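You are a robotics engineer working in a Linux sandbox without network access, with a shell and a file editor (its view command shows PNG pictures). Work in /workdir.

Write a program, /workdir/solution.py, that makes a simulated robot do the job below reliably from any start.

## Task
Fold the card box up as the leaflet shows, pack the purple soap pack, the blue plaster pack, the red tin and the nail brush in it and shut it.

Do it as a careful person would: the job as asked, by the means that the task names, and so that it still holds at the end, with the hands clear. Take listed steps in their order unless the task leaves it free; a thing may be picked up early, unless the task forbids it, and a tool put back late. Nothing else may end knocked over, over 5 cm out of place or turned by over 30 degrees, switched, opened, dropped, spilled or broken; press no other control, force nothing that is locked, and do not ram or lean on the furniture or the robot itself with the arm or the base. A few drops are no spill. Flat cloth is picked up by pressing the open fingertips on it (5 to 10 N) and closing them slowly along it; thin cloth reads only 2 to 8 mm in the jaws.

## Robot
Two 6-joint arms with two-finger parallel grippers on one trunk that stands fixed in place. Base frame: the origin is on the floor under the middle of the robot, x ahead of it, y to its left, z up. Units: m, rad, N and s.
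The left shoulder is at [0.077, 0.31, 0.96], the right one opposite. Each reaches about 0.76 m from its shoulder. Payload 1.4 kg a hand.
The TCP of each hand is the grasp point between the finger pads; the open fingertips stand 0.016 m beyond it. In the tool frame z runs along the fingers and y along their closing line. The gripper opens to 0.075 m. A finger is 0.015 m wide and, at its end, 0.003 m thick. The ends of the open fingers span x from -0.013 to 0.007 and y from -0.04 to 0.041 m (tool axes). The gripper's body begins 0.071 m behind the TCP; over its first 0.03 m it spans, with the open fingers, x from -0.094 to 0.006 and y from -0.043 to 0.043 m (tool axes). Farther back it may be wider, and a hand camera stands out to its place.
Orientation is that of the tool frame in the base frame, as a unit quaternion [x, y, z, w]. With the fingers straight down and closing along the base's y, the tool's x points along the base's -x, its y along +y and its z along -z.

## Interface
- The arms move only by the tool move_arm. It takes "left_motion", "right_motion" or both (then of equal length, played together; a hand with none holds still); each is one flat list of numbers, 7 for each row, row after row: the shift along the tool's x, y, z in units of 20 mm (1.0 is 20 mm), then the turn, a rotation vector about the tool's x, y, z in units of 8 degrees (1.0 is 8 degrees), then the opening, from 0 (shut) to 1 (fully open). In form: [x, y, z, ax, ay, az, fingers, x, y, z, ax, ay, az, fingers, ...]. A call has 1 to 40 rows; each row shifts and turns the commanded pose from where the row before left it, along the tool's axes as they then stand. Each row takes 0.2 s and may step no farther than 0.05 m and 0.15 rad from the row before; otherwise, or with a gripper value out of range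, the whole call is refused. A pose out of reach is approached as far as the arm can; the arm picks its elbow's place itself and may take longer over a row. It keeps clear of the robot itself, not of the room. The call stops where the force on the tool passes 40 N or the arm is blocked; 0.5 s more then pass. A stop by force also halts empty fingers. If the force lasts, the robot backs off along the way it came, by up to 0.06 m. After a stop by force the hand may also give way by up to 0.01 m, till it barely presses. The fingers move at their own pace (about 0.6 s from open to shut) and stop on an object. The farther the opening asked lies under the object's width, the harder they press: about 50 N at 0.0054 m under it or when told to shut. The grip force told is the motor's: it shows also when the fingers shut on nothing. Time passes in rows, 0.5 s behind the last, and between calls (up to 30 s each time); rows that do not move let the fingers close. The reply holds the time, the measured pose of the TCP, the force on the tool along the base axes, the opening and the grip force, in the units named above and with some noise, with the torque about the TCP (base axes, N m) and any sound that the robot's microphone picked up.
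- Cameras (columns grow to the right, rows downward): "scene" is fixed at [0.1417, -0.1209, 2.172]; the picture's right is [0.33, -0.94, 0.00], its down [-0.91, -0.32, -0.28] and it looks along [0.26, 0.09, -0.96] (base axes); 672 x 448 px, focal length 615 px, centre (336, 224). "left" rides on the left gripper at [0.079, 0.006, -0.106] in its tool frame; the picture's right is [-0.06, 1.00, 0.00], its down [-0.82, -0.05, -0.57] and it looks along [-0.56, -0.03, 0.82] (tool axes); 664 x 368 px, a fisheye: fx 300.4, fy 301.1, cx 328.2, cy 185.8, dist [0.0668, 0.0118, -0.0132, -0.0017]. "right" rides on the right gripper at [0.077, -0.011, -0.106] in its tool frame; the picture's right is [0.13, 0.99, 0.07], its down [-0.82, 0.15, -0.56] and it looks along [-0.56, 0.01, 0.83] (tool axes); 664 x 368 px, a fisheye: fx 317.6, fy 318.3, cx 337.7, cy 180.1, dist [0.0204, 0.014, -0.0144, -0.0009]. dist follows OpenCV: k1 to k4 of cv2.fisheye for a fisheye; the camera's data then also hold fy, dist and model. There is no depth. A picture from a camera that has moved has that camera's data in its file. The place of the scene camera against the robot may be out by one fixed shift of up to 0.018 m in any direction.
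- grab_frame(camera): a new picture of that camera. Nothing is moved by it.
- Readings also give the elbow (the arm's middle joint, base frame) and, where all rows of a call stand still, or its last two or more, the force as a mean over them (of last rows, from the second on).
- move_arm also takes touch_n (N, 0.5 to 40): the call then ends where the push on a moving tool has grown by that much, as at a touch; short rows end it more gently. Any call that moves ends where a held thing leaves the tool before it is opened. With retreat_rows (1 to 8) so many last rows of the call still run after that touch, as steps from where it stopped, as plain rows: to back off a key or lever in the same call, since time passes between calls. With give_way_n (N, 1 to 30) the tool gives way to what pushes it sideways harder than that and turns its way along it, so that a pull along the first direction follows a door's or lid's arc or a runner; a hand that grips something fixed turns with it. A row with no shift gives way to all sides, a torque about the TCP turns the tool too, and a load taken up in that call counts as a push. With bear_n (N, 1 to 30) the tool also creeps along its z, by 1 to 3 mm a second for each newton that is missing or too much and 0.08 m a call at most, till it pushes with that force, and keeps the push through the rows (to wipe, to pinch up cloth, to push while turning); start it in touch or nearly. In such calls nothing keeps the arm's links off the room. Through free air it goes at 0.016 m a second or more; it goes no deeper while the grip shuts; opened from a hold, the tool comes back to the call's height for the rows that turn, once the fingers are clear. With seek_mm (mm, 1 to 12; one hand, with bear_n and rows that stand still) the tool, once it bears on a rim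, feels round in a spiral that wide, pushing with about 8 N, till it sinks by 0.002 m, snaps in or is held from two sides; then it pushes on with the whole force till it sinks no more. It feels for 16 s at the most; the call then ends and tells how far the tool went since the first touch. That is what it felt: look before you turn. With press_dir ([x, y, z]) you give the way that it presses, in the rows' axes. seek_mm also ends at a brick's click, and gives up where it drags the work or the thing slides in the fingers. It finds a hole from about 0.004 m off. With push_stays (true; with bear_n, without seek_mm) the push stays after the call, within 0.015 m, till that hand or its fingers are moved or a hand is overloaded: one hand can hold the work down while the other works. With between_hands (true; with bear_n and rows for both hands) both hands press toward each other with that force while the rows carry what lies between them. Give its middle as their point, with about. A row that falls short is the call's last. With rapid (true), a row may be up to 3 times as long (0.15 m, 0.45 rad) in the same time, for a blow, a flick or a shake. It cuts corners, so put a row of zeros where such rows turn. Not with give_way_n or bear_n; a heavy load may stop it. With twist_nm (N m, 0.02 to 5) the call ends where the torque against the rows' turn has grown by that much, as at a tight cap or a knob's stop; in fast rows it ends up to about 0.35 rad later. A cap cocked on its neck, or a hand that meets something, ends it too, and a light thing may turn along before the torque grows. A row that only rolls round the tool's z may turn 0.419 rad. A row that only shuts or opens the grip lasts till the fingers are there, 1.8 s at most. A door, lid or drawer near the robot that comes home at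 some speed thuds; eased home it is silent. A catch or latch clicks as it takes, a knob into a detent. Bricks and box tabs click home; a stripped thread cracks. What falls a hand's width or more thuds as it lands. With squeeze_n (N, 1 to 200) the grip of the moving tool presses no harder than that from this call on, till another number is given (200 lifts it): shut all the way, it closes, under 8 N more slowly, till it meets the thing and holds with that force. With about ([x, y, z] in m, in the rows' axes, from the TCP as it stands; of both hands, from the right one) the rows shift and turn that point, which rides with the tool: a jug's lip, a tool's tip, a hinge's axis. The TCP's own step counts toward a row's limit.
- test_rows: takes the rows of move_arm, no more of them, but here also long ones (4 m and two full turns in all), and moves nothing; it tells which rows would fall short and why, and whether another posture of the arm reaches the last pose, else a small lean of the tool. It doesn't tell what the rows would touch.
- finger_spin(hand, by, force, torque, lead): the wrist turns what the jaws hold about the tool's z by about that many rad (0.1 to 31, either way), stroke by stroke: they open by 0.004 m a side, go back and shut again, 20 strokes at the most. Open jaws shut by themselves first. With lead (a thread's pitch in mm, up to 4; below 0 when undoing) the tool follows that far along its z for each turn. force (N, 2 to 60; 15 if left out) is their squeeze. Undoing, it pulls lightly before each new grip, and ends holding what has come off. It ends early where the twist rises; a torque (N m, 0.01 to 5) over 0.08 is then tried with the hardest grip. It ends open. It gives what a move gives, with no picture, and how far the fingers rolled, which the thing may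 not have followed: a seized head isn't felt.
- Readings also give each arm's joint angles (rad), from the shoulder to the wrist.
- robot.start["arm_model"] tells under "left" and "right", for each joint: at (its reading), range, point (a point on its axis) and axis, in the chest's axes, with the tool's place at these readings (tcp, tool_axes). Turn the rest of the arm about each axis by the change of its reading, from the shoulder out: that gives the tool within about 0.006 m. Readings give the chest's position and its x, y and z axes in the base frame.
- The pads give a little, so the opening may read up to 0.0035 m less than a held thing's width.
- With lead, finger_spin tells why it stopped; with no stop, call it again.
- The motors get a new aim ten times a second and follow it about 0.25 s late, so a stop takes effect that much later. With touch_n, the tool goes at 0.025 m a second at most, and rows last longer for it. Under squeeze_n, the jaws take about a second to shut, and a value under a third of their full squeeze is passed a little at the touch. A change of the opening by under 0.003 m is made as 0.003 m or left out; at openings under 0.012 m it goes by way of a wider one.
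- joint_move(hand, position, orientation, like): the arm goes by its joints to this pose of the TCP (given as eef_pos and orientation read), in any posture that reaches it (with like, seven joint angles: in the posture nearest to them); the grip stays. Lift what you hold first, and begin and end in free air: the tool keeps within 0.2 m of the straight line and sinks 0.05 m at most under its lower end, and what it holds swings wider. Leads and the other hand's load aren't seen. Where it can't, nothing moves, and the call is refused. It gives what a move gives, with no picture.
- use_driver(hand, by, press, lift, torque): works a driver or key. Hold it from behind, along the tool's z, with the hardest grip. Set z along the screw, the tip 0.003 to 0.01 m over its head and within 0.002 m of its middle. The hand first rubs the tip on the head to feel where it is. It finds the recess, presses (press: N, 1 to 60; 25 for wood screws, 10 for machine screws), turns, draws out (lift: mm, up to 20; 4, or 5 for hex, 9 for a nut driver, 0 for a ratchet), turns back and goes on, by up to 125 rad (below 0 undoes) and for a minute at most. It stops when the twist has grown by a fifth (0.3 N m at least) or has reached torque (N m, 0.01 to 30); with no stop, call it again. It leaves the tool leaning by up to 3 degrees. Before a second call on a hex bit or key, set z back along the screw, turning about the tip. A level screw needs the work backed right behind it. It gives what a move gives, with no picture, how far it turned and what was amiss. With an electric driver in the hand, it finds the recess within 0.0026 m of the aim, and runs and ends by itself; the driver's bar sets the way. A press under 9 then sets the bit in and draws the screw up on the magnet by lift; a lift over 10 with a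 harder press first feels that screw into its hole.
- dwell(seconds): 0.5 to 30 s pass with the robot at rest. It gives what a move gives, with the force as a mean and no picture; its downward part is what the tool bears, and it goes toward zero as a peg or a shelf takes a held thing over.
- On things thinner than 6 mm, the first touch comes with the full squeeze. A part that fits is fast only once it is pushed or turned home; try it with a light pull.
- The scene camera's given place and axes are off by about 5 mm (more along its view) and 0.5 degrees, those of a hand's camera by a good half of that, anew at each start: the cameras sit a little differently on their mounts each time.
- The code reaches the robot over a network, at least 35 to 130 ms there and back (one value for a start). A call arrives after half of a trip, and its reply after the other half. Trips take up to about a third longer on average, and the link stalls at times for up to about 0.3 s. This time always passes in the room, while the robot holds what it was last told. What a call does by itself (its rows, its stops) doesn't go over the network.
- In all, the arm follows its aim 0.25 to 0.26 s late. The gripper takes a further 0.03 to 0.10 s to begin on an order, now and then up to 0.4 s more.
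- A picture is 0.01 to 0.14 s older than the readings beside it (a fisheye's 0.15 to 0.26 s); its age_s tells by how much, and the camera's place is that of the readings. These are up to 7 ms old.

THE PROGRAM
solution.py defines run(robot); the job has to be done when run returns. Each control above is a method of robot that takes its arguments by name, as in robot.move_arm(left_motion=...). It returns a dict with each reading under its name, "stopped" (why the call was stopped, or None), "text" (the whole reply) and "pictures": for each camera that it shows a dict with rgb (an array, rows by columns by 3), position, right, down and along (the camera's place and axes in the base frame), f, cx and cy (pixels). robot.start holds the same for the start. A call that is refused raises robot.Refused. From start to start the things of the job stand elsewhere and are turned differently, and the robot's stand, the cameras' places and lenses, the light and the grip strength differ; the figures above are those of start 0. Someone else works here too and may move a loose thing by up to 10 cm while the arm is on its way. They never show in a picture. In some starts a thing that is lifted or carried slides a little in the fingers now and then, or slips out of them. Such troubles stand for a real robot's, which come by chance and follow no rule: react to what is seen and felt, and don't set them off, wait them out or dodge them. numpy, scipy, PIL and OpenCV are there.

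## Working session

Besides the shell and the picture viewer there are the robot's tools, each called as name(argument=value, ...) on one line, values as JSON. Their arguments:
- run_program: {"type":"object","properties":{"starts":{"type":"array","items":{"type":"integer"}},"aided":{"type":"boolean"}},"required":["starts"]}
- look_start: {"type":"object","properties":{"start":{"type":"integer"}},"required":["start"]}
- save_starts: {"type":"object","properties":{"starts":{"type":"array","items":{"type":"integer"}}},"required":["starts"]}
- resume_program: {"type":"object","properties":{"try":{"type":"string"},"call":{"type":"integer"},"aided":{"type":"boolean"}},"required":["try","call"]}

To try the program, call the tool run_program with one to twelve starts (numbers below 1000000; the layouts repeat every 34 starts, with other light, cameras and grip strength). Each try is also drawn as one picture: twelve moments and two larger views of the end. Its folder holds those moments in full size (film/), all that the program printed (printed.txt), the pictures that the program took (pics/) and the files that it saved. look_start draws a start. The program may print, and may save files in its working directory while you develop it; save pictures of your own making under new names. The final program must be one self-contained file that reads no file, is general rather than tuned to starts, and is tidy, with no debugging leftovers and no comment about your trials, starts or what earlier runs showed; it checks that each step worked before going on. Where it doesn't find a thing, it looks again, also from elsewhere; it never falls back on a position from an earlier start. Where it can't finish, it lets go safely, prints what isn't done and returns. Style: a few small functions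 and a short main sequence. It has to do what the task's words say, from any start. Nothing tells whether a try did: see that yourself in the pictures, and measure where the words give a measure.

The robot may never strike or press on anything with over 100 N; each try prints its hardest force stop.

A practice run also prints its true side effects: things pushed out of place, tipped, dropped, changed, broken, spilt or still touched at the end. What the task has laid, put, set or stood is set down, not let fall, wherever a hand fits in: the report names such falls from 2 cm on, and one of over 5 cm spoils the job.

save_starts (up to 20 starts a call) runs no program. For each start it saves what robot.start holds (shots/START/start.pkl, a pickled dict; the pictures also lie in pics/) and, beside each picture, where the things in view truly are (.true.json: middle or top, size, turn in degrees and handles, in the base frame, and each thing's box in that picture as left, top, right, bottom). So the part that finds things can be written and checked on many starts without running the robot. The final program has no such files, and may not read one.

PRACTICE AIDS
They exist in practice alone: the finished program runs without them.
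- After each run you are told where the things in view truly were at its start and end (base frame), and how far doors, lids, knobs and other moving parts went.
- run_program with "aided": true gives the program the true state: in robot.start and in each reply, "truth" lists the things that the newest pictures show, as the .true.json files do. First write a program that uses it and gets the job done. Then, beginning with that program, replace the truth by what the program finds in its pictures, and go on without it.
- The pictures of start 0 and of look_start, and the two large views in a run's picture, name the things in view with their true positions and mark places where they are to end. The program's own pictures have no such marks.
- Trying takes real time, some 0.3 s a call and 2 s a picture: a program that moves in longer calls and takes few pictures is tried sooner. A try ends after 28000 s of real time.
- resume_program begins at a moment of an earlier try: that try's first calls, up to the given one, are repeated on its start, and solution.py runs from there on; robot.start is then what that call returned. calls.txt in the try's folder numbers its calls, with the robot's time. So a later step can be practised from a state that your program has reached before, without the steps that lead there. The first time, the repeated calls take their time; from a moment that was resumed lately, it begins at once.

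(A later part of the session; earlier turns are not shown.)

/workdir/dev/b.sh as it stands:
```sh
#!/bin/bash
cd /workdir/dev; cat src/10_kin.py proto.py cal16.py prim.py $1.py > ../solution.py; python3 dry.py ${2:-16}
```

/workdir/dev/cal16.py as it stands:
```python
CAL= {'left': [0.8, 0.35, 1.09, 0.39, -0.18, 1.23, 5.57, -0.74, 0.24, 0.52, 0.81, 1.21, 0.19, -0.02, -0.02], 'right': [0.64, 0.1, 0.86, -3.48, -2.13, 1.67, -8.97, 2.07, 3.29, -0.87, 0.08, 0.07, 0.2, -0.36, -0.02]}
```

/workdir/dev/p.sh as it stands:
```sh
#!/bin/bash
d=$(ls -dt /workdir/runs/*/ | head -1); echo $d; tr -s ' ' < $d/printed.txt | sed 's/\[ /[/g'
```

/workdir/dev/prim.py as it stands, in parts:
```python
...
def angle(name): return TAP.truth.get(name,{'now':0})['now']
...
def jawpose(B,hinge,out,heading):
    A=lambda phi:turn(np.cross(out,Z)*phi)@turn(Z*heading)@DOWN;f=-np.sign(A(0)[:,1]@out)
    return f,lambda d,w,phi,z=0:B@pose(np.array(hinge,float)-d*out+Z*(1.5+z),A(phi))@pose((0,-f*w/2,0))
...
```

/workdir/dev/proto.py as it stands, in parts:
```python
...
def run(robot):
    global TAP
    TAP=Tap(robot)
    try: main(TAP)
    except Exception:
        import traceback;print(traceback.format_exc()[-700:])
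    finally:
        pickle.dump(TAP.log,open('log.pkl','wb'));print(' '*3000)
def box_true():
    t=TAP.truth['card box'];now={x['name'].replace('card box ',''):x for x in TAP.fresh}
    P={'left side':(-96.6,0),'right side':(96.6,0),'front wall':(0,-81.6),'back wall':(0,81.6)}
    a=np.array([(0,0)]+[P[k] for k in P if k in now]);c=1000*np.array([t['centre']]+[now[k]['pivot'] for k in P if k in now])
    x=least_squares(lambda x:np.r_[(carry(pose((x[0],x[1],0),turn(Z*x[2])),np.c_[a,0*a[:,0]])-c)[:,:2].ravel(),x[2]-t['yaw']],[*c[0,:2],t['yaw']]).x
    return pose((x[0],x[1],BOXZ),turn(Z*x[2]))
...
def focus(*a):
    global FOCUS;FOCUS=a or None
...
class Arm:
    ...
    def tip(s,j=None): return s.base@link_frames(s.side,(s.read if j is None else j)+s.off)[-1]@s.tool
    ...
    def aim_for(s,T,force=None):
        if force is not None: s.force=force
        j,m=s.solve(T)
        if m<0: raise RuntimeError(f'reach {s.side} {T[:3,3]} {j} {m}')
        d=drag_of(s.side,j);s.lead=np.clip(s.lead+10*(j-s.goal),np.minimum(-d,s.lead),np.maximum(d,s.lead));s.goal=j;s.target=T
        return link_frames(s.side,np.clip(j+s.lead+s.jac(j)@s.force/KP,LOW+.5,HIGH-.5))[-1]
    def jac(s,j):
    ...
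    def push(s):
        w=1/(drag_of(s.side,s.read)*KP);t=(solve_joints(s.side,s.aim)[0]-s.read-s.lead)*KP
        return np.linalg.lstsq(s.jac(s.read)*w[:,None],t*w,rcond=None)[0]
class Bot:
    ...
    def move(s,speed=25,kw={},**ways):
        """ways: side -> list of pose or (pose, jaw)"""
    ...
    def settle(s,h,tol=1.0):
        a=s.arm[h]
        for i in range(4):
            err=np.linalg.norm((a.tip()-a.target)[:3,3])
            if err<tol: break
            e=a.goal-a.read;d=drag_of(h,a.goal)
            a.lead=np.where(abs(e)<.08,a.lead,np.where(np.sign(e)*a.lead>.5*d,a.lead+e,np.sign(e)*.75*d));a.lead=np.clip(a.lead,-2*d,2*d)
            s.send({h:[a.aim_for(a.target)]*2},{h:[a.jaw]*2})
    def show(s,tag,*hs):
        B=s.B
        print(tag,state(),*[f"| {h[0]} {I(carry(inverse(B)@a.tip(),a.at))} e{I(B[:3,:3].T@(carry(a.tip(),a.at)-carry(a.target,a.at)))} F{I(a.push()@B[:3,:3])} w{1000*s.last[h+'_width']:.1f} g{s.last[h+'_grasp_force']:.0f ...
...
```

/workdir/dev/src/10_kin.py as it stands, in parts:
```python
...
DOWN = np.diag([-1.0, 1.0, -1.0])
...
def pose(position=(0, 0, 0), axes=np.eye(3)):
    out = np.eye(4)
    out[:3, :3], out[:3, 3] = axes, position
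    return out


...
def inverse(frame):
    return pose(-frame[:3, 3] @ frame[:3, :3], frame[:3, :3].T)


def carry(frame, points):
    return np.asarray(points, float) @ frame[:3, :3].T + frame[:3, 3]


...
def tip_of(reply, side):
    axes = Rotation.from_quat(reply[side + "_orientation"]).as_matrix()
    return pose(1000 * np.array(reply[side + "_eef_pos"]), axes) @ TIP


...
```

View /workdir/v/m.png

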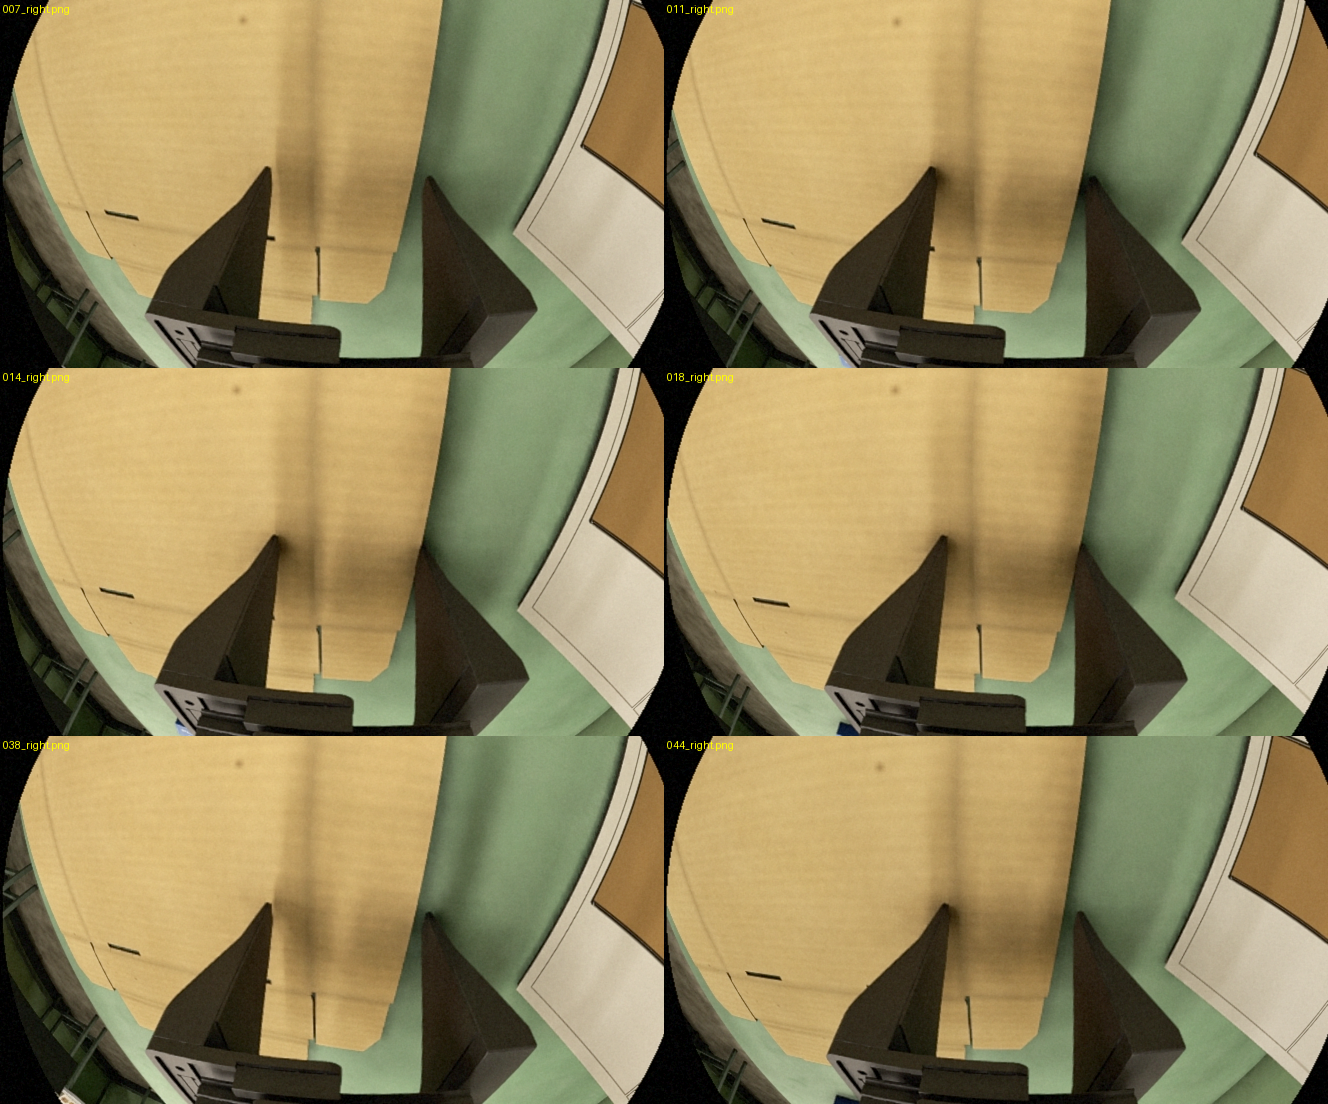

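```bash
cd /workdir; python3 - <<'E'
import pickle
exec(open('dev/src/10_kin.py').read())
np.set_printoptions(suppress=True,precision=2,linewidth=200)
for run,ks in(('013',(38,41,42,43)),('014',(4,7,10,13,16,19,22)),('012',(48,49,50,55,56,61,65,66))):
    L=pickle.load(open(f'runs/{run}_start16/log.pkl','rb'))
    for k in ks:
        r=L[k]['r'];T=tip_of(r,'right');z=T[:3,2]
        print(run,k,L[k]['name'],T[:3,3],'tilt %.1f'%np.degrees(np.arctan2(z[0],-z[2])),r['right_wrist_force'],r['right_moment'],r['right_width'],r['right_grasp_force'])
E
```

```text
013 38 move_arm [ 302.05 -122.62  742.84] tilt 26.2 [-10.1, 0.9, 18.7] [0.15, 0.33, 0.01] 0.0301 0.0
013 41 move_arm [ 302.07 -122.58  742.65] tilt 26.2 [-10.7, 1.8, 21.6] [0.18, 0.41, 0.02] 0.0301 0.1
013 42 move_arm [ 298.27 -122.2   740.45] tilt 25.4 [-3.3, 0.2, 6.6] [0.08, 0.07, 0.04] 0.017 0.7
013 43 move_arm [ 364.97 -115.62  788.95] tilt -17.6 [-1.3, 0.4, 9.4] [-0.31, -0.28, -0.04] 0.0037 51.9
014 4 move_arm [ 527.85 -149.9   752.28] tilt -5.6 [0.1, -0.4, -1.3] [0.03, 0.0, 0.04] 0.075 0.0
014 7 move_arm [ 526.52 -152.85  739.88] tilt -5.7 [-2.9, -1.9, 16.5] [-0.08, -0.61, -0.05] 0.0747 0.0
014 10 move_arm [ 527.09 -152.33  740.57] tilt -5.4 [3.7, 0.9, 13.6] [0.03, 0.48, 0.1] 0.0679 12.4
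014 13 move_arm [ 528.14 -152.54  742.41] tilt -0.9 [2.4, 0.5, 13.5] [0.03, 0.58, 0.13] 0.0632 6.2
014 16 move_arm [ 528.46 -152.98  744.61] tilt 6.7 [2.6, 0.0, 13.3] [-0.08, 0.58, 0.06] 0.0592 6.7
014 19 move_arm [ 526.21 -153.88  747.05] tilt 16.4 [0.6, -0.2, 14.6] [0.0, 0.4, 0.0] 0.0558 0.0
014 22 move_arm [ 541.06 -149.71  797.32] tilt -2.7 [-4.4, -0.2, 0.4] [-0.01, -0.04, 0.0] 0.075 0.0
012 48 move_arm [ 292.2  -165.22  740.7 ] tilt -0.7 [0.8, 0.4, 15.7] [-0.02, 0.47, -0.03] 0.0651 0.1
012 49 move_arm [ 291.89 -165.92  741.11] tilt -1.5 [-2.4, 0.6, 13.3] [0.0, -0.34, 0.02] 0.0515 9.5
012 50 move_arm [ 299.6  -162.17  765.92] tilt -38.7 [-2.2, 0.7, 11.0] [-0.12, -0.37, 0.02] 0.0465 10.2
012 55 move_arm [ 293.51 -166.39  740.91] tilt -1.4 [-4.1, 0.4, 12.6] [0.1, -0.32, 0.01] 0.0465 14.1
012 56 move_arm [ 301.59 -162.57  767.62] tilt -38.7 [-3.1, 0.5, 12.3] [-0.02, -0.33, 0.14] 0.04 16.1
012 61 move_arm [ 308.51 -161.82  770.01] tilt -38.7 [-1.7, -0.3, 13.8] [0.03, -0.29, 0.14] 0.0319 11.7
012 65 move_arm [ 310.16 -164.55  740.7 ] tilt -1.2 [-1.3, -0.1, 12.4] [0.0, -0.26, -0.01] 0.0378 6.1
012 66 move_arm [ 326.94 -162.02  749.74] tilt -27.0 [-2.2, -0.5, 9.0] [-0.17, -0.63, 0.0] 0.005 10.2
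```

```bash
cd /workdir/dev; cat > e10.py <<'E'
def pinch(b,h,hinge,out,length,heading,name,phi,N=19,push=5):
    b.B=B=box_true();f,P=jawpose(B,hinge,out,heading);a=b.arm[h];o=B[:3,:3]@out
    d=14;w=length+d+5;p0=-2.5;a.at=np.zeros(3)
    b.move(kw=dict(squeeze_n=200),**{h:[(P(d,w,p0,40),w),P(d,w,p0,10)]});b.settle(h,1.5)
    b.move(speed=6,**{h:[P(d,w,p0),(P(d,w,p0),w,-N*Z)]});b.show('press',h)
    w-=9;b.move(speed=4,**{h:[(P(d-3,w,p0),w,-N*Z)]});b.show('close',h)
    for t in (0,4,8,13,19,26,34,44,55):
        t=min(t,phi);a.at=np.array([0,f*w/2,0])
        d=-(carry(inverse(B)@a.tip(),a.at)-hinge)@out;dw=3 if w>length-1 else 0;w-=dw
        b.move(speed=3,**{h:[(P(d-dw,w,t),w,-N*Z-push*o*(t<30))]});b.show(f't{t}',h)
        if t==phi or (t>3 and b.last[h+'_grasp_force']<1): break
    b.move(speed=6,**{h:[(P(d,w,t/2),w,-6*Z),(P(d,w,t/3,5),w+8),(P(d,w,0,55),70)]});b.show(' rel')
def main(robot):
    b=Bot(robot,CAL);focus('rs','ls')
    far=('right',(96.6,-20,0),X,51.2,-90,'right side');near=('right',(-96.6,10,0),-X,51.2,90,'left side')
    for k in range(3):
        pinch(b,*far,55)
        if angle(far[-1])>10: break
    b.move(right=pose((380,-200,860),DOWN))
    for k in range(2):
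        pinch(b,*near,34)
        if angle(near[-1])>8: break
E
./b.sh e10
```

```text
dry ok
```

run_program(starts=[16], aided=true)

```text
start 16: the program ran to its end; ended at 86 s after 54 calls; force stops 1, the hardest at 40 N; side effects: none; picture: runs/015_start16/film.png
truly, at the start (base frame, m): card box middle [0.412, -0.129, 0.742], turned 1.0 degrees; purple soap pack middle [0.484, 0.269, 0.752], turned 66.0 degrees; card box inside top [0.412, -0.127, 0.744], turned 1.0 degrees; blue plaster pack middle [0.373, -0.433, 0.75], turned -16.0 degrees; red tin middle [0.596, 0.329, 0.75], turned -70.0 degrees; nail brush middle [0.553, -0.408, 0.752], turned 9.0 degrees; card box lid flap middle [0.408, 0.178, 0.742], turned to 0.0 degrees (shut 90.0, open 0.0); card box inner wall middle [0.414, -0.294, 0.742], turned to -0.0 degrees (shut 90.0, open 0.0); card box left front ear middle [0.291, -0.238, 0.742], turned to -0.0 degrees (shut 90.0, open 0.0); card box wall top middle [0.414, -0.265, 0.742], turned to -0.0 degrees (shut 90.0, open 0.0); card box left lid wing middle [0.297, 0.082, 0.742], turned to 0.0 degrees (shut 90.0, open 0.0); card box front wall middle [0.413, -0.236, 0.742], turned to -0.0 degrees (shut 90.0, open 0.0); card box lid middle [0.409, 0.08, 0.742], turned to 0.0 degrees (shut 90.0, open 0.0)
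truly, at the end (base frame, m): card box middle [0.404, -0.127, 0.743], turned -1.0 degrees; purple soap pack middle [0.484, 0.269, 0.752], turned 66.0 degrees; card box inside top [0.404, -0.125, 0.744], turned -1.0 degrees; blue plaster pack middle [0.373, -0.433, 0.75], turned -16.0 degrees; red tin middle [0.596, 0.329, 0.75], turned -70.0 degrees; nail brush middle [0.553, -0.408, 0.752], turned 9.0 degrees; card box left side middle [0.283, -0.124, 0.749], turned to 14.1 degrees (shut 90.0, open 0.0); card box left back ear middle [0.286, -0.017, 0.749], turned to 0.1 degrees (shut 90.0, open 0.0); card box left front ear middle [0.28, -0.231, 0.749], turned to 0.0 degrees (shut 90.0, open 0.0); card box back wall middle [0.407, -0.02, 0.743], turned to 0.0 degrees (shut 90.0, open 0.0); card box front wall middle [0.402, -0.234, 0.743], turned to 0.4 degrees (shut 90.0, open 0.0); card box wall top middle [0.401, -0.263, 0.743], turned to -0.0 degrees (shut 90.0, open 0.0); card box left lid wing middle [0.298, 0.088, 0.743], turned to 0.0 degrees (shut 90.0, open 0.0); card box inner wall middle [0.4, -0.292, 0.743], turned to -0.0 degrees (shut 90.0, open 0.0); card box lid middle [0.409, 0.082, 0.743], turned to -0.0 degrees (shut 90.0, open 0.0); card box right side middle [0.526, -0.13, 0.743], turned to 0.0 degrees (shut 90.0, open 0.0)
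truly, parts that move: card box lid flap turns from 90 (shut) to 0 (open) degrees: 0 at the start, 0 to 0 on the way, 0 at the end; card box inner wall turns from 90 (shut) to 0 (open) degrees: -0 at the start, -0 to -0 on the way, -0 at the end; card box left front ear turns from 90 (shut) to 0 (open) degrees: -0 at the start, -0 to 0.1 on the way, 0 at the end; card box wall top turns from 90 (shut) to 0 (open) degrees: -0 at the start, -0 to -0 on the way, -0 at the end; card box left lid wing turns from 90 (shut) to 0 (open) degrees: 0 at the start, 0 to 0 on the way, 0 at the end; card box front wall turns from 90 (shut) to 0 (open) degrees: -0 at the start, -0 to 0.4 on the way, 0.4 at the end; card box lid turns from 90 (shut) to 0 (open) degrees: 0 at the start, 0 to 0 on the way, -0 at the end; card box right side turns from 90 (shut) to 0 (open) degrees: 0 at the start, 0 to 12.5 on the way, 0 at the end
```

```bash
/workdir/dev/p.sh
```

```text
/workdir/runs/015_start16/
press #6 box 412,-129,742 1 t0 | r 116,-23,-4 e-1,-3,-4 F0,0,-18 w71.6 g0
close #7 box 414,-129,742 1 t0 | r 116,-23,-3 e0,-3,-3 F0,0,-19 w63.5 g15
t0 #8 box 414,-129,742 1 t0 rs=3 | r 82,-24,-2 e-5,-4,-4 F-5,0,-19 w60.8 g14
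t4 #9 box 412,-129,742 1 t0 rs=8 | r 82,-25,-3 e-3,-5,-5 F-5,0,-18 w57.0 g14
t8 #10 box 410,-129,742 0 t0 | r 82,-25,-4 e-3,-5,-5 F-5,0,-17 w51.5 g0
 rel #11 box 408,-129,742 0 t0 
press #14 box 408,-129,742 0 t0 | r 115,-22,-4 e-2,-2,-4 F0,0,-18 w69.8 g0
close #15 box 409,-129,742 0 t0 | r 116,-21,-3 e-1,-1,-3 F0,0,-18 w63.9 g12
t0 #16 box 408,-129,742 0 t0 rs=3 | r 81,-22,-3 e-6,-2,-4 F-5,0,-18 w61.4 g14
t4 #17 box 407,-129,742 0 t0 rs=9 | r 82,-21,-3 e-2,-1,-4 F-5,0,-18 w56.4 g9
t8 #18 box 405,-129,742 0 t0 rs=12 | r 82,-22,-4 e-2,-2,-5 F-5,0,-19 w53.3 g5
t13 #19 box 403,-129,743 -1 t0 | r 82,-24,-4 e-3,-4,-5 F-6,0,-18 w48.4 g0
 rel #20 box 401,-128,743 -1 t0 
press #26 box 401,-128,742 -1 t0 | r 116,-23,-4 e-2,-3,-4 F0,0,-17 w70.1 g0
close #27 box 402,-129,742 -1 t0 | r 115,-22,-3 e-1,-2,-3 F0,0,-18 w63.2 g12
t0 #28 box 402,-129,742 -1 t0 rs=3 | r 81,-22,-2 e-6,-2,-4 F-5,0,-18 w61.1 g15
t4 #29 box 398,-129,742 -1 t0 rs=8 | r 79,-23,-3 e-4,-3,-5 F-5,0,-19 w56.4 g4
t8 #30 box 394,-129,742 -2 t0 | r 78,-25,-4 e-5,-5,-5 F-5,0,-19 w51.5 g0
 rel #31 box 393,-129,743 -2 t0 
press #36 box 393,-129,742 -2 t0 | r -118,8,0 e0,-2,0 F0,0,-22 w70.7 g0
close #37 box 393,-129,742 -2 t0 | r -116,7,0 e0,-3,-1 F0,-1,-23 w64.5 g16
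t0 #38 box 393,-129,742 -2 t0 ls=4 | r -85,8,1 e1,-2,0 F5,-1,-23 w62.9 g18
!! stopped stopped in row 2 (right hand): the force on the tool passed its limit at 40 N (the readings are from after the stop); the commanded pose is now the measured one
t4 #39 box 398,-128,742 -1 t0 | r -88,9,3 e0,0,0 F0,0,0 w54.9 g0
 rel #40 box 399,-128,743 -1 t0 
press #45 box 399,-128,743 -1 t0 | r -120,10,0 e-3,0,0 F0,0,-20 w68.8 g0
close #46 box 397,-128,742 -1 t0 | r -120,9,0 e-3,-1,0 F0,0,-19 w62.6 g9
t0 #47 box 397,-128,742 -1 t0 ls=2 | r -88,10,1 e3,0,0 F5,-1,-23 w62.3 g21
t4 #48 box 398,-128,742 -1 t0 ls=7 | r -90,10,1 e1,0,0 F5,-1,-23 w59.8 g18
t8 #49 box 403,-127,742 -1 t0 ls=10 | r -91,11,1 e3,1,0 F5,-1,-23 w50.8 g4
t13 #50 box 403,-127,742 -1 t0 ls=16 | r -91,11,1 e2,1,0 F5,-1,-21 w50.5 g4
t19 #51 box 404,-127,742 -1 t0 ls=22 | r -91,11,1 e1,1,0 F5,-1,-19 w50.2 g2
t26 #52 box 404,-127,742 -1 t0 ls=30 | r -91,11,1 e1,1,0 F6,0,-17 w49.9 g1
t34 #53 box 404,-127,742 -1 t0 ls=38 | r -92,11,2 e-1,1,0 F1,0,-17 w49.6 g0
 rel #54 box 404,-127,743 -1 t0 ls=14
 
```

```bash
cd /workdir/dev; cat > e10.py <<'E'
def pinch(b,h,hinge,out,length,heading,name,phi,sq,N=13):
    focus(''.join(w[0] for w in name.split()))
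    b.B=B=box_true();f,P=jawpose(B,hinge,out,heading);a=b.arm[h];o=B[:3,:3]@out
    w=length+5;a.at=np.array([0,-f*w/2,0])
    O=lambda gap,z,p:P(-length-gap,-w,p,z-3)
    b.move(kw=dict(squeeze_n=200),**{h:[(O(7,45,-6),w),O(7,10,-6)]});b.settle(h,2)
    b.move(speed=5,**{h:[O(7,0,-6),(O(7,0,-6),w,-3*Z),(O(-2,0,-6),w,-3*Z-3*o)]});b.show(f'{name} sq{sq} butt',h)
    a.at=np.array([0,f*w*.1,0])
    b.move(speed=2,**{h:[(O(-2,0,-3),w,-N*Z-2*o)]});b.show('press',h)
    a.jaw=0;b.move(kw=dict(squeeze_n=sq),**{h:[(O(-2,0,-3),0,-N*Z-2*o)]*2});b.show('close',h)
    a.at=np.array([0,f*w/2,0]);d=-(carry(inverse(B)@a.tip(),a.at)-hinge)@out
    for t in (3,12,22,34,55):
        t=min(t,phi)
        b.move(speed=3,**{h:[(P(d,w,t),0,-N*Z-1*o)]});b.show(f't{t}',h)
        if t==phi or b.last[h+'_width']<.03: break
    a.jaw=w=1000*b.last[h+'_width']
    b.move(speed=6,kw=dict(squeeze_n=200),**{h:[(P(d,w,t/2),w,-6*Z),(P(d,w,t/3,5),w+8),(P(d,w,0,65),70)]});b.show(' rel')
def main(robot):
    b=Bot(robot,CAL)
    far=('right',(96.6,-20,0),X,51.2,-90,'right side');near=('right',(-96.6,10,0),-X,51.2,90,'left side')
    pinch(b,*far,55,5)
    b.move(right=pose((380,-200,860),DOWN))
    pinch(b,*near,34,7)
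    b.move(right=pose((330,-350,900),DOWN),left=pose((400,200,860),DOWN))
    pinch(b,'left',(92,235,0),X,43.5,90,'right lid wing',55,4)
    b.move(left=pose((380,200,860),DOWN))
    pinch(b,'left',(-92,225,0),-X,43.5,-90,'left lid wing',34,6)
    pinch(b,'left',(0,285.6,0),Y,42.4,0,'lid flap',55,9)
E
./b.sh e10
```

```text
dry ok
```

run_program(starts=[16], aided=true)

```text
start 16: the program ran to its end; ended at 140 s after 54 calls; force stops 0; side effects: none; picture: runs/016_start16/film.png
truly, at the start (base frame, m): card box middle [0.412, -0.129, 0.742], turned 1.0 degrees; purple soap pack middle [0.484, 0.269, 0.752], turned 66.0 degrees; card box inside top [0.412, -0.127, 0.744], turned 1.0 degrees; blue plaster pack middle [0.373, -0.433, 0.75], turned -16.0 degrees; red tin middle [0.596, 0.329, 0.75], turned -70.0 degrees; nail brush middle [0.553, -0.408, 0.752], turned 9.0 degrees; card box lid flap middle [0.408, 0.178, 0.742], turned to 0.0 degrees (shut 90.0, open 0.0); card box inner wall middle [0.414, -0.294, 0.742], turned to -0.0 degrees (shut 90.0, open 0.0); card box left front ear middle [0.291, -0.238, 0.742], turned to -0.0 degrees (shut 90.0, open 0.0); card box wall top middle [0.414, -0.265, 0.742], turned to -0.0 degrees (shut 90.0, open 0.0); card box left lid wing middle [0.297, 0.082, 0.742], turned to 0.0 degrees (shut 90.0, open 0.0); card box front wall middle [0.413, -0.236, 0.742], turned to -0.0 degrees (shut 90.0, open 0.0); card box lid middle [0.409, 0.08, 0.742], turned to 0.0 degrees (shut 90.0, open 0.0)
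truly, at the end (base frame, m): card box middle [0.413, -0.135, 0.742], turned 1.0 degrees; purple soap pack middle [0.484, 0.269, 0.752], turned 66.0 degrees; card box inside top [0.413, -0.133, 0.744], turned 1.0 degrees; blue plaster pack middle [0.373, -0.433, 0.75], turned -16.0 degrees; red tin middle [0.596, 0.329, 0.75], turned -70.0 degrees; nail brush middle [0.553, -0.408, 0.752], turned 9.0 degrees; card box lid flap middle [0.406, 0.172, 0.745], turned to 5.7 degrees (shut 90.0, open 0.0); card box lid middle [0.409, 0.075, 0.742], turned to -0.0 degrees (shut 90.0, open 0.0); card box right lid wing middle [0.519, 0.08, 0.747], turned to 14.5 degrees (shut 90.0, open 0.0); card box left lid wing middle [0.297, 0.075, 0.743], turned to 0.1 degrees (shut 90.0, open 0.0); card box left front ear middle [0.294, -0.245, 0.747], turned to 0.0 degrees (shut 90.0, open 0.0); card box inner wall middle [0.416, -0.299, 0.743], turned to -0.0 degrees (shut 90.0, open 0.0); card box back wall middle [0.411, -0.027, 0.743], turned to 0.0 degrees (shut 90.0, open 0.0); card box wall top middle [0.416, -0.271, 0.743], turned to -0.0 degrees (shut 90.0, open 0.0); card box front wall middle [0.415, -0.242, 0.743], turned to 0.0 degrees (shut 90.0, open 0.0); card box left back ear middle [0.289, -0.03, 0.747], turned to 0.0 degrees (shut 90.0, open 0.0)
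truly, parts that move: card box lid flap turns from 90 (shut) to 0 (open) degrees: 0 at the start, 0 to 15.6 on the way, 5.7 at the end; card box inner wall turns from 90 (shut) to 0 (open) degrees: -0 at the start, -0 to -0 on the way, -0 at the end; card box left front ear turns from 90 (shut) to 0 (open) degrees: -0 at the start, -0 to -0 on the way, 0 at the end; card box wall top turns from 90 (shut) to 0 (open) degrees: -0 at the start, -0 to -0 on the way, -0 at the end; card box left lid wing turns from 90 (shut) to 0 (open) degrees: 0 at the start, 0 to 13.7 on the way, 0.1 at the end; card box front wall turns from 90 (shut) to 0 (open) degrees: -0 at the start, -0 to -0 on the way, 0 at the end; card box lid turns from 90 (shut) to 0 (open) degrees: 0 at the start, 0 to 0 on the way, -0 at the end; card box right side turns from 90 (shut) to 0 (open) degrees: 0 at the start, 0 to 16.2 on the way, 1 at the end
```

```bash
/workdir/dev/p.sh
```

```text
/workdir/runs/016_start16/
right side sq5 butt #5 box 412,-129,742 1 t0 | r 147,-22,-3 e1,-2,-1 F-3,0,-3 w55.8 g1
press #6 box 412,-129,742 1 t0 | r 112,-23,-3 e0,-3,-3 F-3,0,-13 w55.2 g0
close #7 box 412,-129,742 1 t0 | r 112,-22,-2 e0,-2,-2 F-2,0,-12 w53.6 g6
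t3 #8 box 412,-129,742 1 t0 rs=6 | r 90,-23,-1 e1,-3,-2 F-2,0,-14 w53.3 g6
t12 #9 box 412,-129,742 1 t0 rs=16 | r 89,-23,-1 e0,-3,-2 F-2,0,-13 w53.0 g4
t22 #10 box 413,-130,742 1 t0 | r 80,-23,-5 e-9,-3,-7 F-2,0,-10 w30.7 g0
t34 #11 box 415,-131,742 1 t0 | r 69,-25,-15 e-20,-5,-17 F-2,-1,-10 w0.0 g40
 rel #12 box 413,-130,742 1 t0 
left side sq7 butt #16 box 413,-130,742 1 t0 | r -152,9,0 e-7,-1,1 F4,-1,-7 w55.5 g2
press #17 box 414,-130,742 1 t0 | r -120,9,1 e-8,-1,0 F3,-1,-18 w54.6 g0
close #18 box 414,-130,742 1 t0 | r -117,9,1 e-5,-1,0 F3,-1,-17 w49.3 g7
t3 #19 box 414,-130,742 1 t0 ls=5 | r -95,10,1 e-1,0,0 F1,-1,-17 w49.3 g7
t12 #20 box 414,-130,742 1 t0 ls=14 | r -94,10,1 e0,0,0 F1,-1,-15 w49.0 g5
t22 #21 box 415,-130,742 1 t0 ls=24 | r -94,10,1 e0,0,-1 F1,0,-14 w47.1 g6
t34 #22 box 415,-130,742 1 t0 ls=36 | r -94,10,0 e1,0,-2 F2,0,-12 w47.1 g5
 rel #23 box 415,-130,743 1 t0 ls=11
right lid wing sq4 butt #27 box 415,-130,743 1 t0 | l 136,235,-3 e3,0,-1 F-3,0,-4 w49.3 g1
press #28 box 414,-130,743 1 t0 | l 105,236,-3 e1,1,-3 F-2,0,-13 w48.7 g0
close #29 box 414,-130,743 1 t0 | l 103,236,-3 e-2,1,-3 F-2,0,-12 w40.9 g8
t3 #30 box 414,-130,743 1 t0 rlw=6 | l 84,236,-2 e1,1,-3 F-1,0,-15 w40.9 g8
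t12 #31 box 414,-130,743 1 t0 rlw=15 | l 82,237,-2 e-2,2,-4 F-1,0,-13 w40.6 g6
t22 #32 box 413,-130,743 1 t0 rlw=25 | l 80,237,-1 e-3,2,-3 F-1,0,-13 w40.3 g4
t34 #33 box 412,-130,743 1 t0 rlw=37 | l 78,237,-2 e-5,2,-3 F-1,0,-13 w40.0 g3
t55 #34 box 413,-129,743 1 t0 rlw=16 | l 64,240,-20 e-20,5,-21 F1,0,-14 w0.0 g36
 rel #35 box 413,-130,743 1 t0 rlw=14
left lid wing sq6 butt #39 box 413,-130,743 1 t0 | l -140,228,1 e-6,3,3 F4,0,-7 w49.3 g2
press #40 box 413,-130,743 1 t0 | l -112,227,1 e-8,2,1 F4,1,-18 w48.4 g0
close #41 box 413,-130,743 1 t0 | l -110,227,2 e-6,2,2 F3,0,-17 w43.1 g5
t3 #42 box 413,-130,743 1 t0 llw=5 | l -91,226,2 e0,1,0 F2,0,-16 w42.8 g4
t12 #43 box 413,-130,743 1 t0 llw=14 | l -92,227,1 e-1,2,-1 F1,0,-14 w40.6 g8
t22 #44 box 412,-130,743 2 t0 | l -84,225,-4 e7,0,-6 F0,0,-11 w15.2 g0
 rel #45 box 413,-130,743 1 t0 
lid flap sq9 butt #48 box 413,-133,743 1 t0 | l -2,325,-2 e-2,-1,-1 F0,-3,-3 w46.5 g1
press #49 box 413,-133,743 1 t0 | l -2,298,-2 e-2,0,-2 F0,-2,-13 w46.2 g0
close #50 box 413,-133,743 1 t0 | l -2,298,-2 e-2,0,-2 F0,-2,-13 w45.0 g9
t3 #51 box 413,-133,743 1 t0 lf=6 | l -1,279,-1 e-1,0,-2 F0,-1,-15 w45.0 g9
t12 #52 box 413,-133,743 1 t0 lf=16 | l -1,279,-1 e-1,0,-2 F0,-1,-13 w44.6 g7
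t22 #53 box 414,-132,742 1 t0 lf=6 | l -1,272,-4 e-1,-7,-6 F0,0,-12 w21.7 g0
 rel #54 box 413,-135,742 1 t0 lf=6
 
```

```bash
cd /workdir; python3 - <<'E'
import pickle
exec(open('dev/src/10_kin.py').read())
np.set_printoptions(suppress=True,precision=2,linewidth=200)
for run,h,n,ks in(('014','right','right side',range(10,20)),('016','right','right side',range(6,11)),('016','right','left side',range(17,23)),('016','left','right lid wing',range(28,34)),('015','right','left side',range(46,54))):
    L=pickle.load(open(f'runs/{run}_start16/log.pkl','rb'));print(run,n)
    for k in ks:
        r=L[k]['r']
        if h+'_eef_pos' in r: q=r
        T=tip_of(q,h);z=T[:3,2]
        print(' ',k,r.get('time_s'),'tilt %.1f sway %.1f'%(np.degrees(np.arctan2(z[0],-z[2])),np.degrees(z[1])),[t['now'] for t in r.get('truth',[]) if t['name']=='card box '+n],q[h+'_width'],q[h+'_grasp_force'])
E
```

```text
014 right side
  10 13.2 tilt -5.4 sway 1.0 [0.3] 0.0679 12.4
  11 14.2 tilt -5.4 sway 1.0 [0.3] 0.0679 12.5
  12 None tilt -5.4 sway 1.0 [0.3] 0.0679 12.5
  13 15.5 tilt -0.9 sway 1.6 [6.3] 0.0632 6.2
  14 16.5 tilt -0.9 sway 1.7 [6.4] 0.0632 6.4
  15 None tilt -0.9 sway 1.7 [6.4] 0.0632 6.4
  16 18.2 tilt 6.7 sway 1.5 [14.7] 0.0592 6.7
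  17 19.3 tilt 6.7 sway 1.5 [14.7] 0.0592 7.1
  18 None tilt 6.7 sway 1.5 [14.7] 0.0592 7.1
  19 20.5 tilt 16.4 sway 1.1 [1.0] 0.0558 0.0
016 right side
  6 11.4 tilt -5.8 sway 1.4 [0.0] 0.0552 0.2
  7 17.3 tilt -5.9 sway 1.3 [-0.0] 0.0536 5.8
  8 18.7 tilt 0.5 sway 1.6 [6.5] 0.0533 5.9
  9 20.2 tilt 9.4 sway 1.3 [16.2] 0.053 4.1
  10 22.1 tilt 17.8 sway 0.9 [1.0] 0.0307 0.1
016 left side
  17 40.5 tilt -1.3 sway -0.8 [0.0] 0.0546 0.1
  18 46.5 tilt -1.0 sway -1.0 [0.0] 0.0493 7.1
  19 47.8 tilt -5.9 sway -0.8 [4.7] 0.0493 6.6
  20 49.2 tilt -15.1 sway -0.8 [14.1] 0.049 5.1
  21 51.3 tilt -25.0 sway -0.4 [24.0] 0.0471 5.5
  22 53.1 tilt -36.6 sway -0.1 [35.5] 0.0471 4.9
016 right lid wing
  28 69.2 tilt -1.1 sway -0.5 [0.0] 0.0487 0.0
  29 75.2 tilt -1.5 sway -0.4 [0.4] 0.0409 8.0
  30 76.7 tilt 4.5 sway -0.7 [6.2] 0.0409 7.5
  31 78.0 tilt 13.6 sway -0.5 [15.3] 0.0406 5.5
  32 79.6 tilt 23.2 sway -0.6 [25.1] 0.0403 4.3
  33 81.3 tilt 34.7 sway -0.5 [36.6] 0.04 2.7
015 left side
  46 73.6 tilt -1.4 sway -0.4 [1.1] 0.0626 9.1
  47 74.7 tilt -2.3 sway -1.1 [2.1] 0.0623 20.8
  48 75.9 tilt -6.4 sway -0.8 [7.3] 0.0598 17.7
  49 77.0 tilt -9.8 sway -0.5 [9.9] 0.0508 4.5
  50 78.2 tilt -15.1 sway -0.1 [15.7] 0.0505 3.6
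  51 79.6 tilt -20.9 sway 0.4 [21.9] 0.0502 1.7
  52 80.9 tilt -28.2 sway 1.1 [29.5] 0.0499 1.1
  53 82.3 tilt -36.9 sway 1.3 [37.5] 0.0496 0.0
```

```bash
cd /workdir/dev; cat > e10.py <<'E'
def pinch(b,h,hinge,out,length,heading,name,phi,sq,on,N=13):
    b.B=B=box_true();f,P=jawpose(B,hinge,out,heading);a=b.arm[h];o=B[:3,:3]@out
    w=length+3-on;a.at=np.array([0,-f*w/2,0]);s=f'{name} sq{sq} on{on} N{N}:'
    st=lambda:f" {angle(name):.0f}/{1000*b.last[h+'_width']-length:.1f}/{b.last[h+'_grasp_force']:.0f}/{-a.push()[2]:.0f}"
    O=lambda gap,z,p:P(-length-gap,-w,p,z-3)
    b.move(kw=dict(squeeze_n=200),**{h:[(O(7,45,-6),w),O(7,10,-6)]});b.settle(h,2)
    b.move(speed=5,**{h:[O(7,0,-6),(O(7,0,-6),w,-2*Z),(O(-2,0,-6),w,-2*Z-4*o)]})
    a.at=np.array([0,f*w*.1,0])
    b.move(speed=2,**{h:[(O(-2,0,-3),w,-N*Z-2*o)]})
    a.jaw=0;b.move(kw=dict(squeeze_n=sq),**{h:[(O(-2,0,-3),0,-N*Z-2*o)]*2});s+=st()
    a.at=np.array([0,f*w/2,0]);d=-(carry(inverse(B)@a.tip(),a.at)-hinge)@out
    for t in (4,10,16,22,28,34,44,55):
        t=min(t,phi)
        b.move(speed=3,**{h:[(P(d,w,t),0,-N*Z-1*o)]});s+=st()
        if t==phi or b.last[h+'_width']<.025: break
    a.jaw=w=1000*b.last[h+'_width']
    b.move(speed=6,kw=dict(squeeze_n=200),**{h:[(P(d,w,t/2),w,-6*Z),(P(d,w,t/3,5),w+8),(P(d,w,0,65),70)]});print(s,'->',round(angle(name)))
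    return angle(name)>4
def main(robot):
    b=Bot(robot,CAL)
    far=('right',(96.6,-20,0),X,51.2,-90,'right side');near=('right',(-96.6,10,0),-X,51.2,90,'left side')
    pinch(b,*far,55,9,5) or pinch(b,*far,55,9,8,18)
    b.move(right=pose((380,-200,860),DOWN))
    pinch(b,*near,34,12,7) or pinch(b,*near,34,8,7)
    b.move(right=pose((330,-350,900),DOWN),left=pose((400,200,860),DOWN))
    A='left',(92,235,0),X,43.5,90,'right lid wing',55;pinch(b,*A,8,8) or pinch(b,*A,12,5,18)
    b.move(left=pose((380,200,860),DOWN))
    A='left',(-92,225,0),-X,43.5,-90,'left lid wing',34;pinch(b,*A,8,3) or pinch(b,*A,5,3)
    A='left',(0,285.6,0),Y,42.4,0,'lid flap',55;pinch(b,*A,6,6) or pinch(b,*A,9,6,18)
E
./b.sh e10
```

```text
(no output)
```

run_program(starts=[16], aided=true)

```text
start 16: the program ran to its end; ended at 0 s after 0 calls; force stops 0; side effects: none; picture: runs/017_start16/film.png
truly, at the start (base frame, m): card box middle [0.412, -0.129, 0.742], turned 1.0 degrees; purple soap pack middle [0.484, 0.269, 0.752], turned 66.0 degrees; card box inside top [0.412, -0.127, 0.744], turned 1.0 degrees; blue plaster pack middle [0.373, -0.433, 0.75], turned -16.0 degrees; red tin middle [0.596, 0.329, 0.75], turned -70.0 degrees; nail brush middle [0.553, -0.408, 0.752], turned 9.0 degrees; card box lid flap middle [0.408, 0.178, 0.742], turned to 0.0 degrees (shut 90.0, open 0.0); card box inner wall middle [0.414, -0.294, 0.742], turned to -0.0 degrees (shut 90.0, open 0.0); card box left front ear middle [0.291, -0.238, 0.742], turned to -0.0 degrees (shut 90.0, open 0.0); card box wall top middle [0.414, -0.265, 0.742], turned to -0.0 degrees (shut 90.0, open 0.0); card box left lid wing middle [0.297, 0.082, 0.742], turned to 0.0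 degrees (shut 90.0, open 0.0); card box front wall middle [0.413, -0.236, 0.742], turned to -0.0 degrees (shut 90.0, open 0.0); card box lid middle [0.409, 0.08, 0.742], turned to 0.0 degrees (shut 90.0, open 0.0)
truly, at the end (base frame, m): card box middle [0.412, -0.129, 0.742], turned 1.0 degrees; purple soap pack middle [0.484, 0.269, 0.752], turned 66.0 degrees; card box inside top [0.412, -0.127, 0.744], turned 1.0 degrees; blue plaster pack middle [0.373, -0.433, 0.75], turned -16.0 degrees; red tin middle [0.596, 0.329, 0.75], turned -70.0 degrees; nail brush middle [0.553, -0.408, 0.752], turned 9.0 degrees; card box lid flap middle [0.408, 0.178, 0.742], turned to 0.0 degrees (shut 90.0, open 0.0); card box inner wall middle [0.414, -0.294, 0.742], turned to -0.0 degrees (shut 90.0, open 0.0); card box left front ear middle [0.291, -0.238, 0.742], turned to -0.0 degrees (shut 90.0, open 0.0); card box wall top middle [0.414, -0.265, 0.742], turned to -0.0 degrees (shut 90.0, open 0.0); card box left lid wing middle [0.297, 0.082, 0.742], turned to 0.0 degrees (shut 90.0, open 0.0); card box front wall middle [0.413, -0.236, 0.742], turned to -0.0 degrees (shut 90.0, open 0.0); card box lid middle [0.409, 0.08, 0.742], turned to 0.0 degrees (shut 90.0, open 0.0)
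truly, parts that move: card box lid flap turns from 90 (shut) to 0 (open) degrees: 0 at the start, 0 to 0 on the way, 0 at the end; card box inner wall turns from 90 (shut) to 0 (open) degrees: -0 at the start, -0 to -0 on the way, -0 at the end; card box left front ear turns from 90 (shut) to 0 (open) degrees: -0 at the start, -0 to -0 on the way, -0 at the end; card box wall top turns from 90 (shut) to 0 (open) degrees: -0 at the start, -0 to -0 on the way, -0 at the end; card box left lid wing turns from 90 (shut) to 0 (open) degrees: 0 at the start, 0 to 0 on the way, 0 at the end; card box front wall turns from 90 (shut) to 0 (open) degrees: -0 at the start, -0 to -0 on the way, -0 at the end; card box lid turns from 90 (shut) to 0 (open) degrees: 0 at the start, 0 to 0 on the way, 0 at the end
```

```bash
/workdir/dev/p.sh
```

```text
/workdir/runs/017_start16/
,**{h:[(O(7,45,-6),w),O(7,10,-6)]});b.settle(h,2)
 ~~~~~~^^^^^^^^^^^^^^^^^^^^^^^^^^^^^^^^^^^^^^^^^^^^^^^^^^^^^^^^^^
 File "solution.py", line 192, in move
 for i in range(1,n+1): aims[h].append(s.arm[h].aim_for(blend(a,b,i/n),fo[h][0]+(fo[h][1]-fo[h][0])*i/n));jaws[h].append(g0+(g1-g0)*i/n)
 ~~~~~~~~~~~~~~~~^^^^^^^^^^^^^^^^^^^^^^^^^^^^^^^^^^^^^^^^^^^^^^^^^
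 File "solution.py", line 148, in aim_for
 if m<0: raise RuntimeError(f'reach {s.side} {T[:3,3]} {j} {m}')
 ^^^^^^^^^^^^^^^^^^^^^^^^^^^^^^^^^^^^^^^^^^^^^^^^^^^^^^^
RuntimeError: reach right [542.5 -147.3 788.6] [11.2 78.9 -72.4 1.9 3.3 -102.6] -0.45797851167268977

 
```

```bash
cd /workdir/dev; sed -i 's/^t=o.getvalue();print.*/t=o.getvalue();print("DRY FAIL",t.strip()[-250:]) if "Error" in t else print("dry ok")/' dry.py
sed -i "s/print(traceback.format_exc()\[-700:\])/print('\\\\n'.join(l[:110] for l in traceback.format_exc().split('\\\\n') if 'File' in l or 'Error' in l or 'Refused' in l)[-600:])/" proto.py
sed -i 's/O(7,45,-6)/O(7,35,0)/; s/-6)/-5)/g; s/(96.6,-20,0)/(96.6,-55,0)/; s/(92,235,0)/(92,245,0)/' e10.py; sed -i 's/if m<0: raise/if m<-1.9: raise/; s/LOW+.5,HIGH-.5/LOW-1.5,HIGH+1.5/' proto.py; ./b.sh e10
```

```text
dry ok
```

run_program(starts=[16], aided=true)

```text
start 16: the program ran to its end; ended at 171 s after 77 calls; force stops 0; side effects: none; picture: runs/018_start16/film.png
truly, at the start (base frame, m): card box middle [0.412, -0.129, 0.742], turned 1.0 degrees; purple soap pack middle [0.484, 0.269, 0.752], turned 66.0 degrees; card box inside top [0.412, -0.127, 0.744], turned 1.0 degrees; blue plaster pack middle [0.373, -0.433, 0.75], turned -16.0 degrees; red tin middle [0.596, 0.329, 0.75], turned -70.0 degrees; nail brush middle [0.553, -0.408, 0.752], turned 9.0 degrees; card box lid flap middle [0.408, 0.178, 0.742], turned to 0.0 degrees (shut 90.0, open 0.0); card box inner wall middle [0.414, -0.294, 0.742], turned to -0.0 degrees (shut 90.0, open 0.0); card box left front ear middle [0.291, -0.238, 0.742], turned to -0.0 degrees (shut 90.0, open 0.0); card box wall top middle [0.414, -0.265, 0.742], turned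 to -0.0 degrees (shut 90.0, open 0.0); card box left lid wing middle [0.297, 0.082, 0.742], turned to 0.0 degrees (shut 90.0, open 0.0); card box front wall middle [0.413, -0.236, 0.742], turned to -0.0 degrees (shut 90.0, open 0.0); card box lid middle [0.409, 0.08, 0.742], turned to 0.0 degrees (shut 90.0, open 0.0)
truly, at the end (base frame, m): card box middle [0.414, -0.156, 0.743], turned 1.0 degrees; purple soap pack middle [0.484, 0.269, 0.752], turned 66.0 degrees; card box inside top [0.414, -0.154, 0.744], turned 1.0 degrees; blue plaster pack middle [0.373, -0.433, 0.75], turned -16.0 degrees; red tin middle [0.596, 0.329, 0.75], turned -70.0 degrees; nail brush middle [0.553, -0.408, 0.752], turned 9.0 degrees; card box lid flap middle [0.409, 0.151, 0.743], turned to 0.8 degrees (shut 90.0, open 0.0); card box lid middle [0.411, 0.053, 0.742], turned to 0.0 degrees (shut 90.0, open 0.0); card box left lid wing middle [0.299, 0.055, 0.747], turned to 13.0 degrees (shut 90.0, open 0.0); card box right lid wing middle [0.521, 0.058, 0.75], turned to 22.9 degrees (shut 90.0, open 0.0); card box left front ear middle [0.294, -0.266, 0.747], turned to -0.0 degrees (shut 90.0, open 0.0); card box inner wall middle [0.416, -0.321, 0.742], turned to -0.0 degrees (shut 90.0, open 0.0); card box wall top middle [0.416, -0.292, 0.742], turned to 0.0 degrees (shut 90.0, open 0.0); card box back wall middle [0.412, -0.049, 0.743], turned to -0.0 degrees (shut 90.0, open 0.0); card box front wall middle [0.415, -0.263, 0.743], turned to -0.0 degrees (shut 90.0, open 0.0); card box right back ear middle [0.532, -0.048, 0.753], turned to 0.0 degrees (shut 90.0, open 0.0)
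truly, parts that move: card box lid flap turns from 90 (shut) to 0 (open) degrees: 0 at the start, 0 to 16.9 on the way, 0.8 at the end; card box inner wall turns from 90 (shut) to 0 (open) degrees: -0 at the start, -0 to -0 on the way, -0 at the end; card box left front ear turns from 90 (shut) to 0 (open) degrees: -0 at the start, -0 to -0 on the way, -0 at the end; card box wall top turns from 90 (shut) to 0 (open) degrees: -0 at the start, -0 to -0 on the way, 0 at the end; card box left lid wing turns from 90 (shut) to 0 (open) degrees: 0 at the start, 0 to 37 on the way, 13 at the end; card box front wall turns from 90 (shut) to 0 (open) degrees: -0 at the start, -0 to -0 on the way, -0 at the end; card box lid turns from 90 (shut) to 0 (open) degrees: 0 at the start, 0 to 0 on the way, 0 at the end; card box right front ear turns from 90 (shut) to 0 (open) degrees: -0 at the start, -0 to -0 on the way, 0 at the end
```

```bash
/workdir/dev/p.sh
```

```text
/workdir/runs/018_start16/
right side sq9 on5 N13: 0/-3.5/7/11 8/-3.5/7/12 14/-3.5/7/12 20/-3.5/7/12 26/-3.5/6/13 32/-3.5/6/13 38/-3.8/6/13 48/-3.8/6/16 59/-4.1/9/21 -> 24
left side sq12 on7 N13: 0/-7.5/14/16 6/-7.5/15/17 12/-7.5/14/16 18/-7.5/14/16 23/-7.5/14/14 29/-7.8/14/13 35/-7.8/14/13 -> 10
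right lid wing sq8 on8 N13: 0/-7.2/9/11 8/-7.2/9/12 14/-7.2/9/13 19/-7.2/9/14 25/-7.2/9/16 31/-7.2/10/16 37/-7.2/9/18 46/-7.2/8/19 59/-7.2/9/19 -> 23
left lid wing sq8 on3 N13: 0/-2.0/10/17 7/-2.3/10/16 13/-2.3/9/16 19/-2.6/7/14 25/-2.6/7/14 31/-2.9/6/13 37/-3.2/4/11 -> 13
lid flap sq6 on6 N13: 0/-13.3/15/10 0/-30.3/0/11 -> 0
lid flap sq9 on6 N18: 0/-5.5/6/15 7/-5.5/6/20 12/-5.5/6/19 17/-5.5/6/17 0/-21.6/0/16 -> 1
 
```

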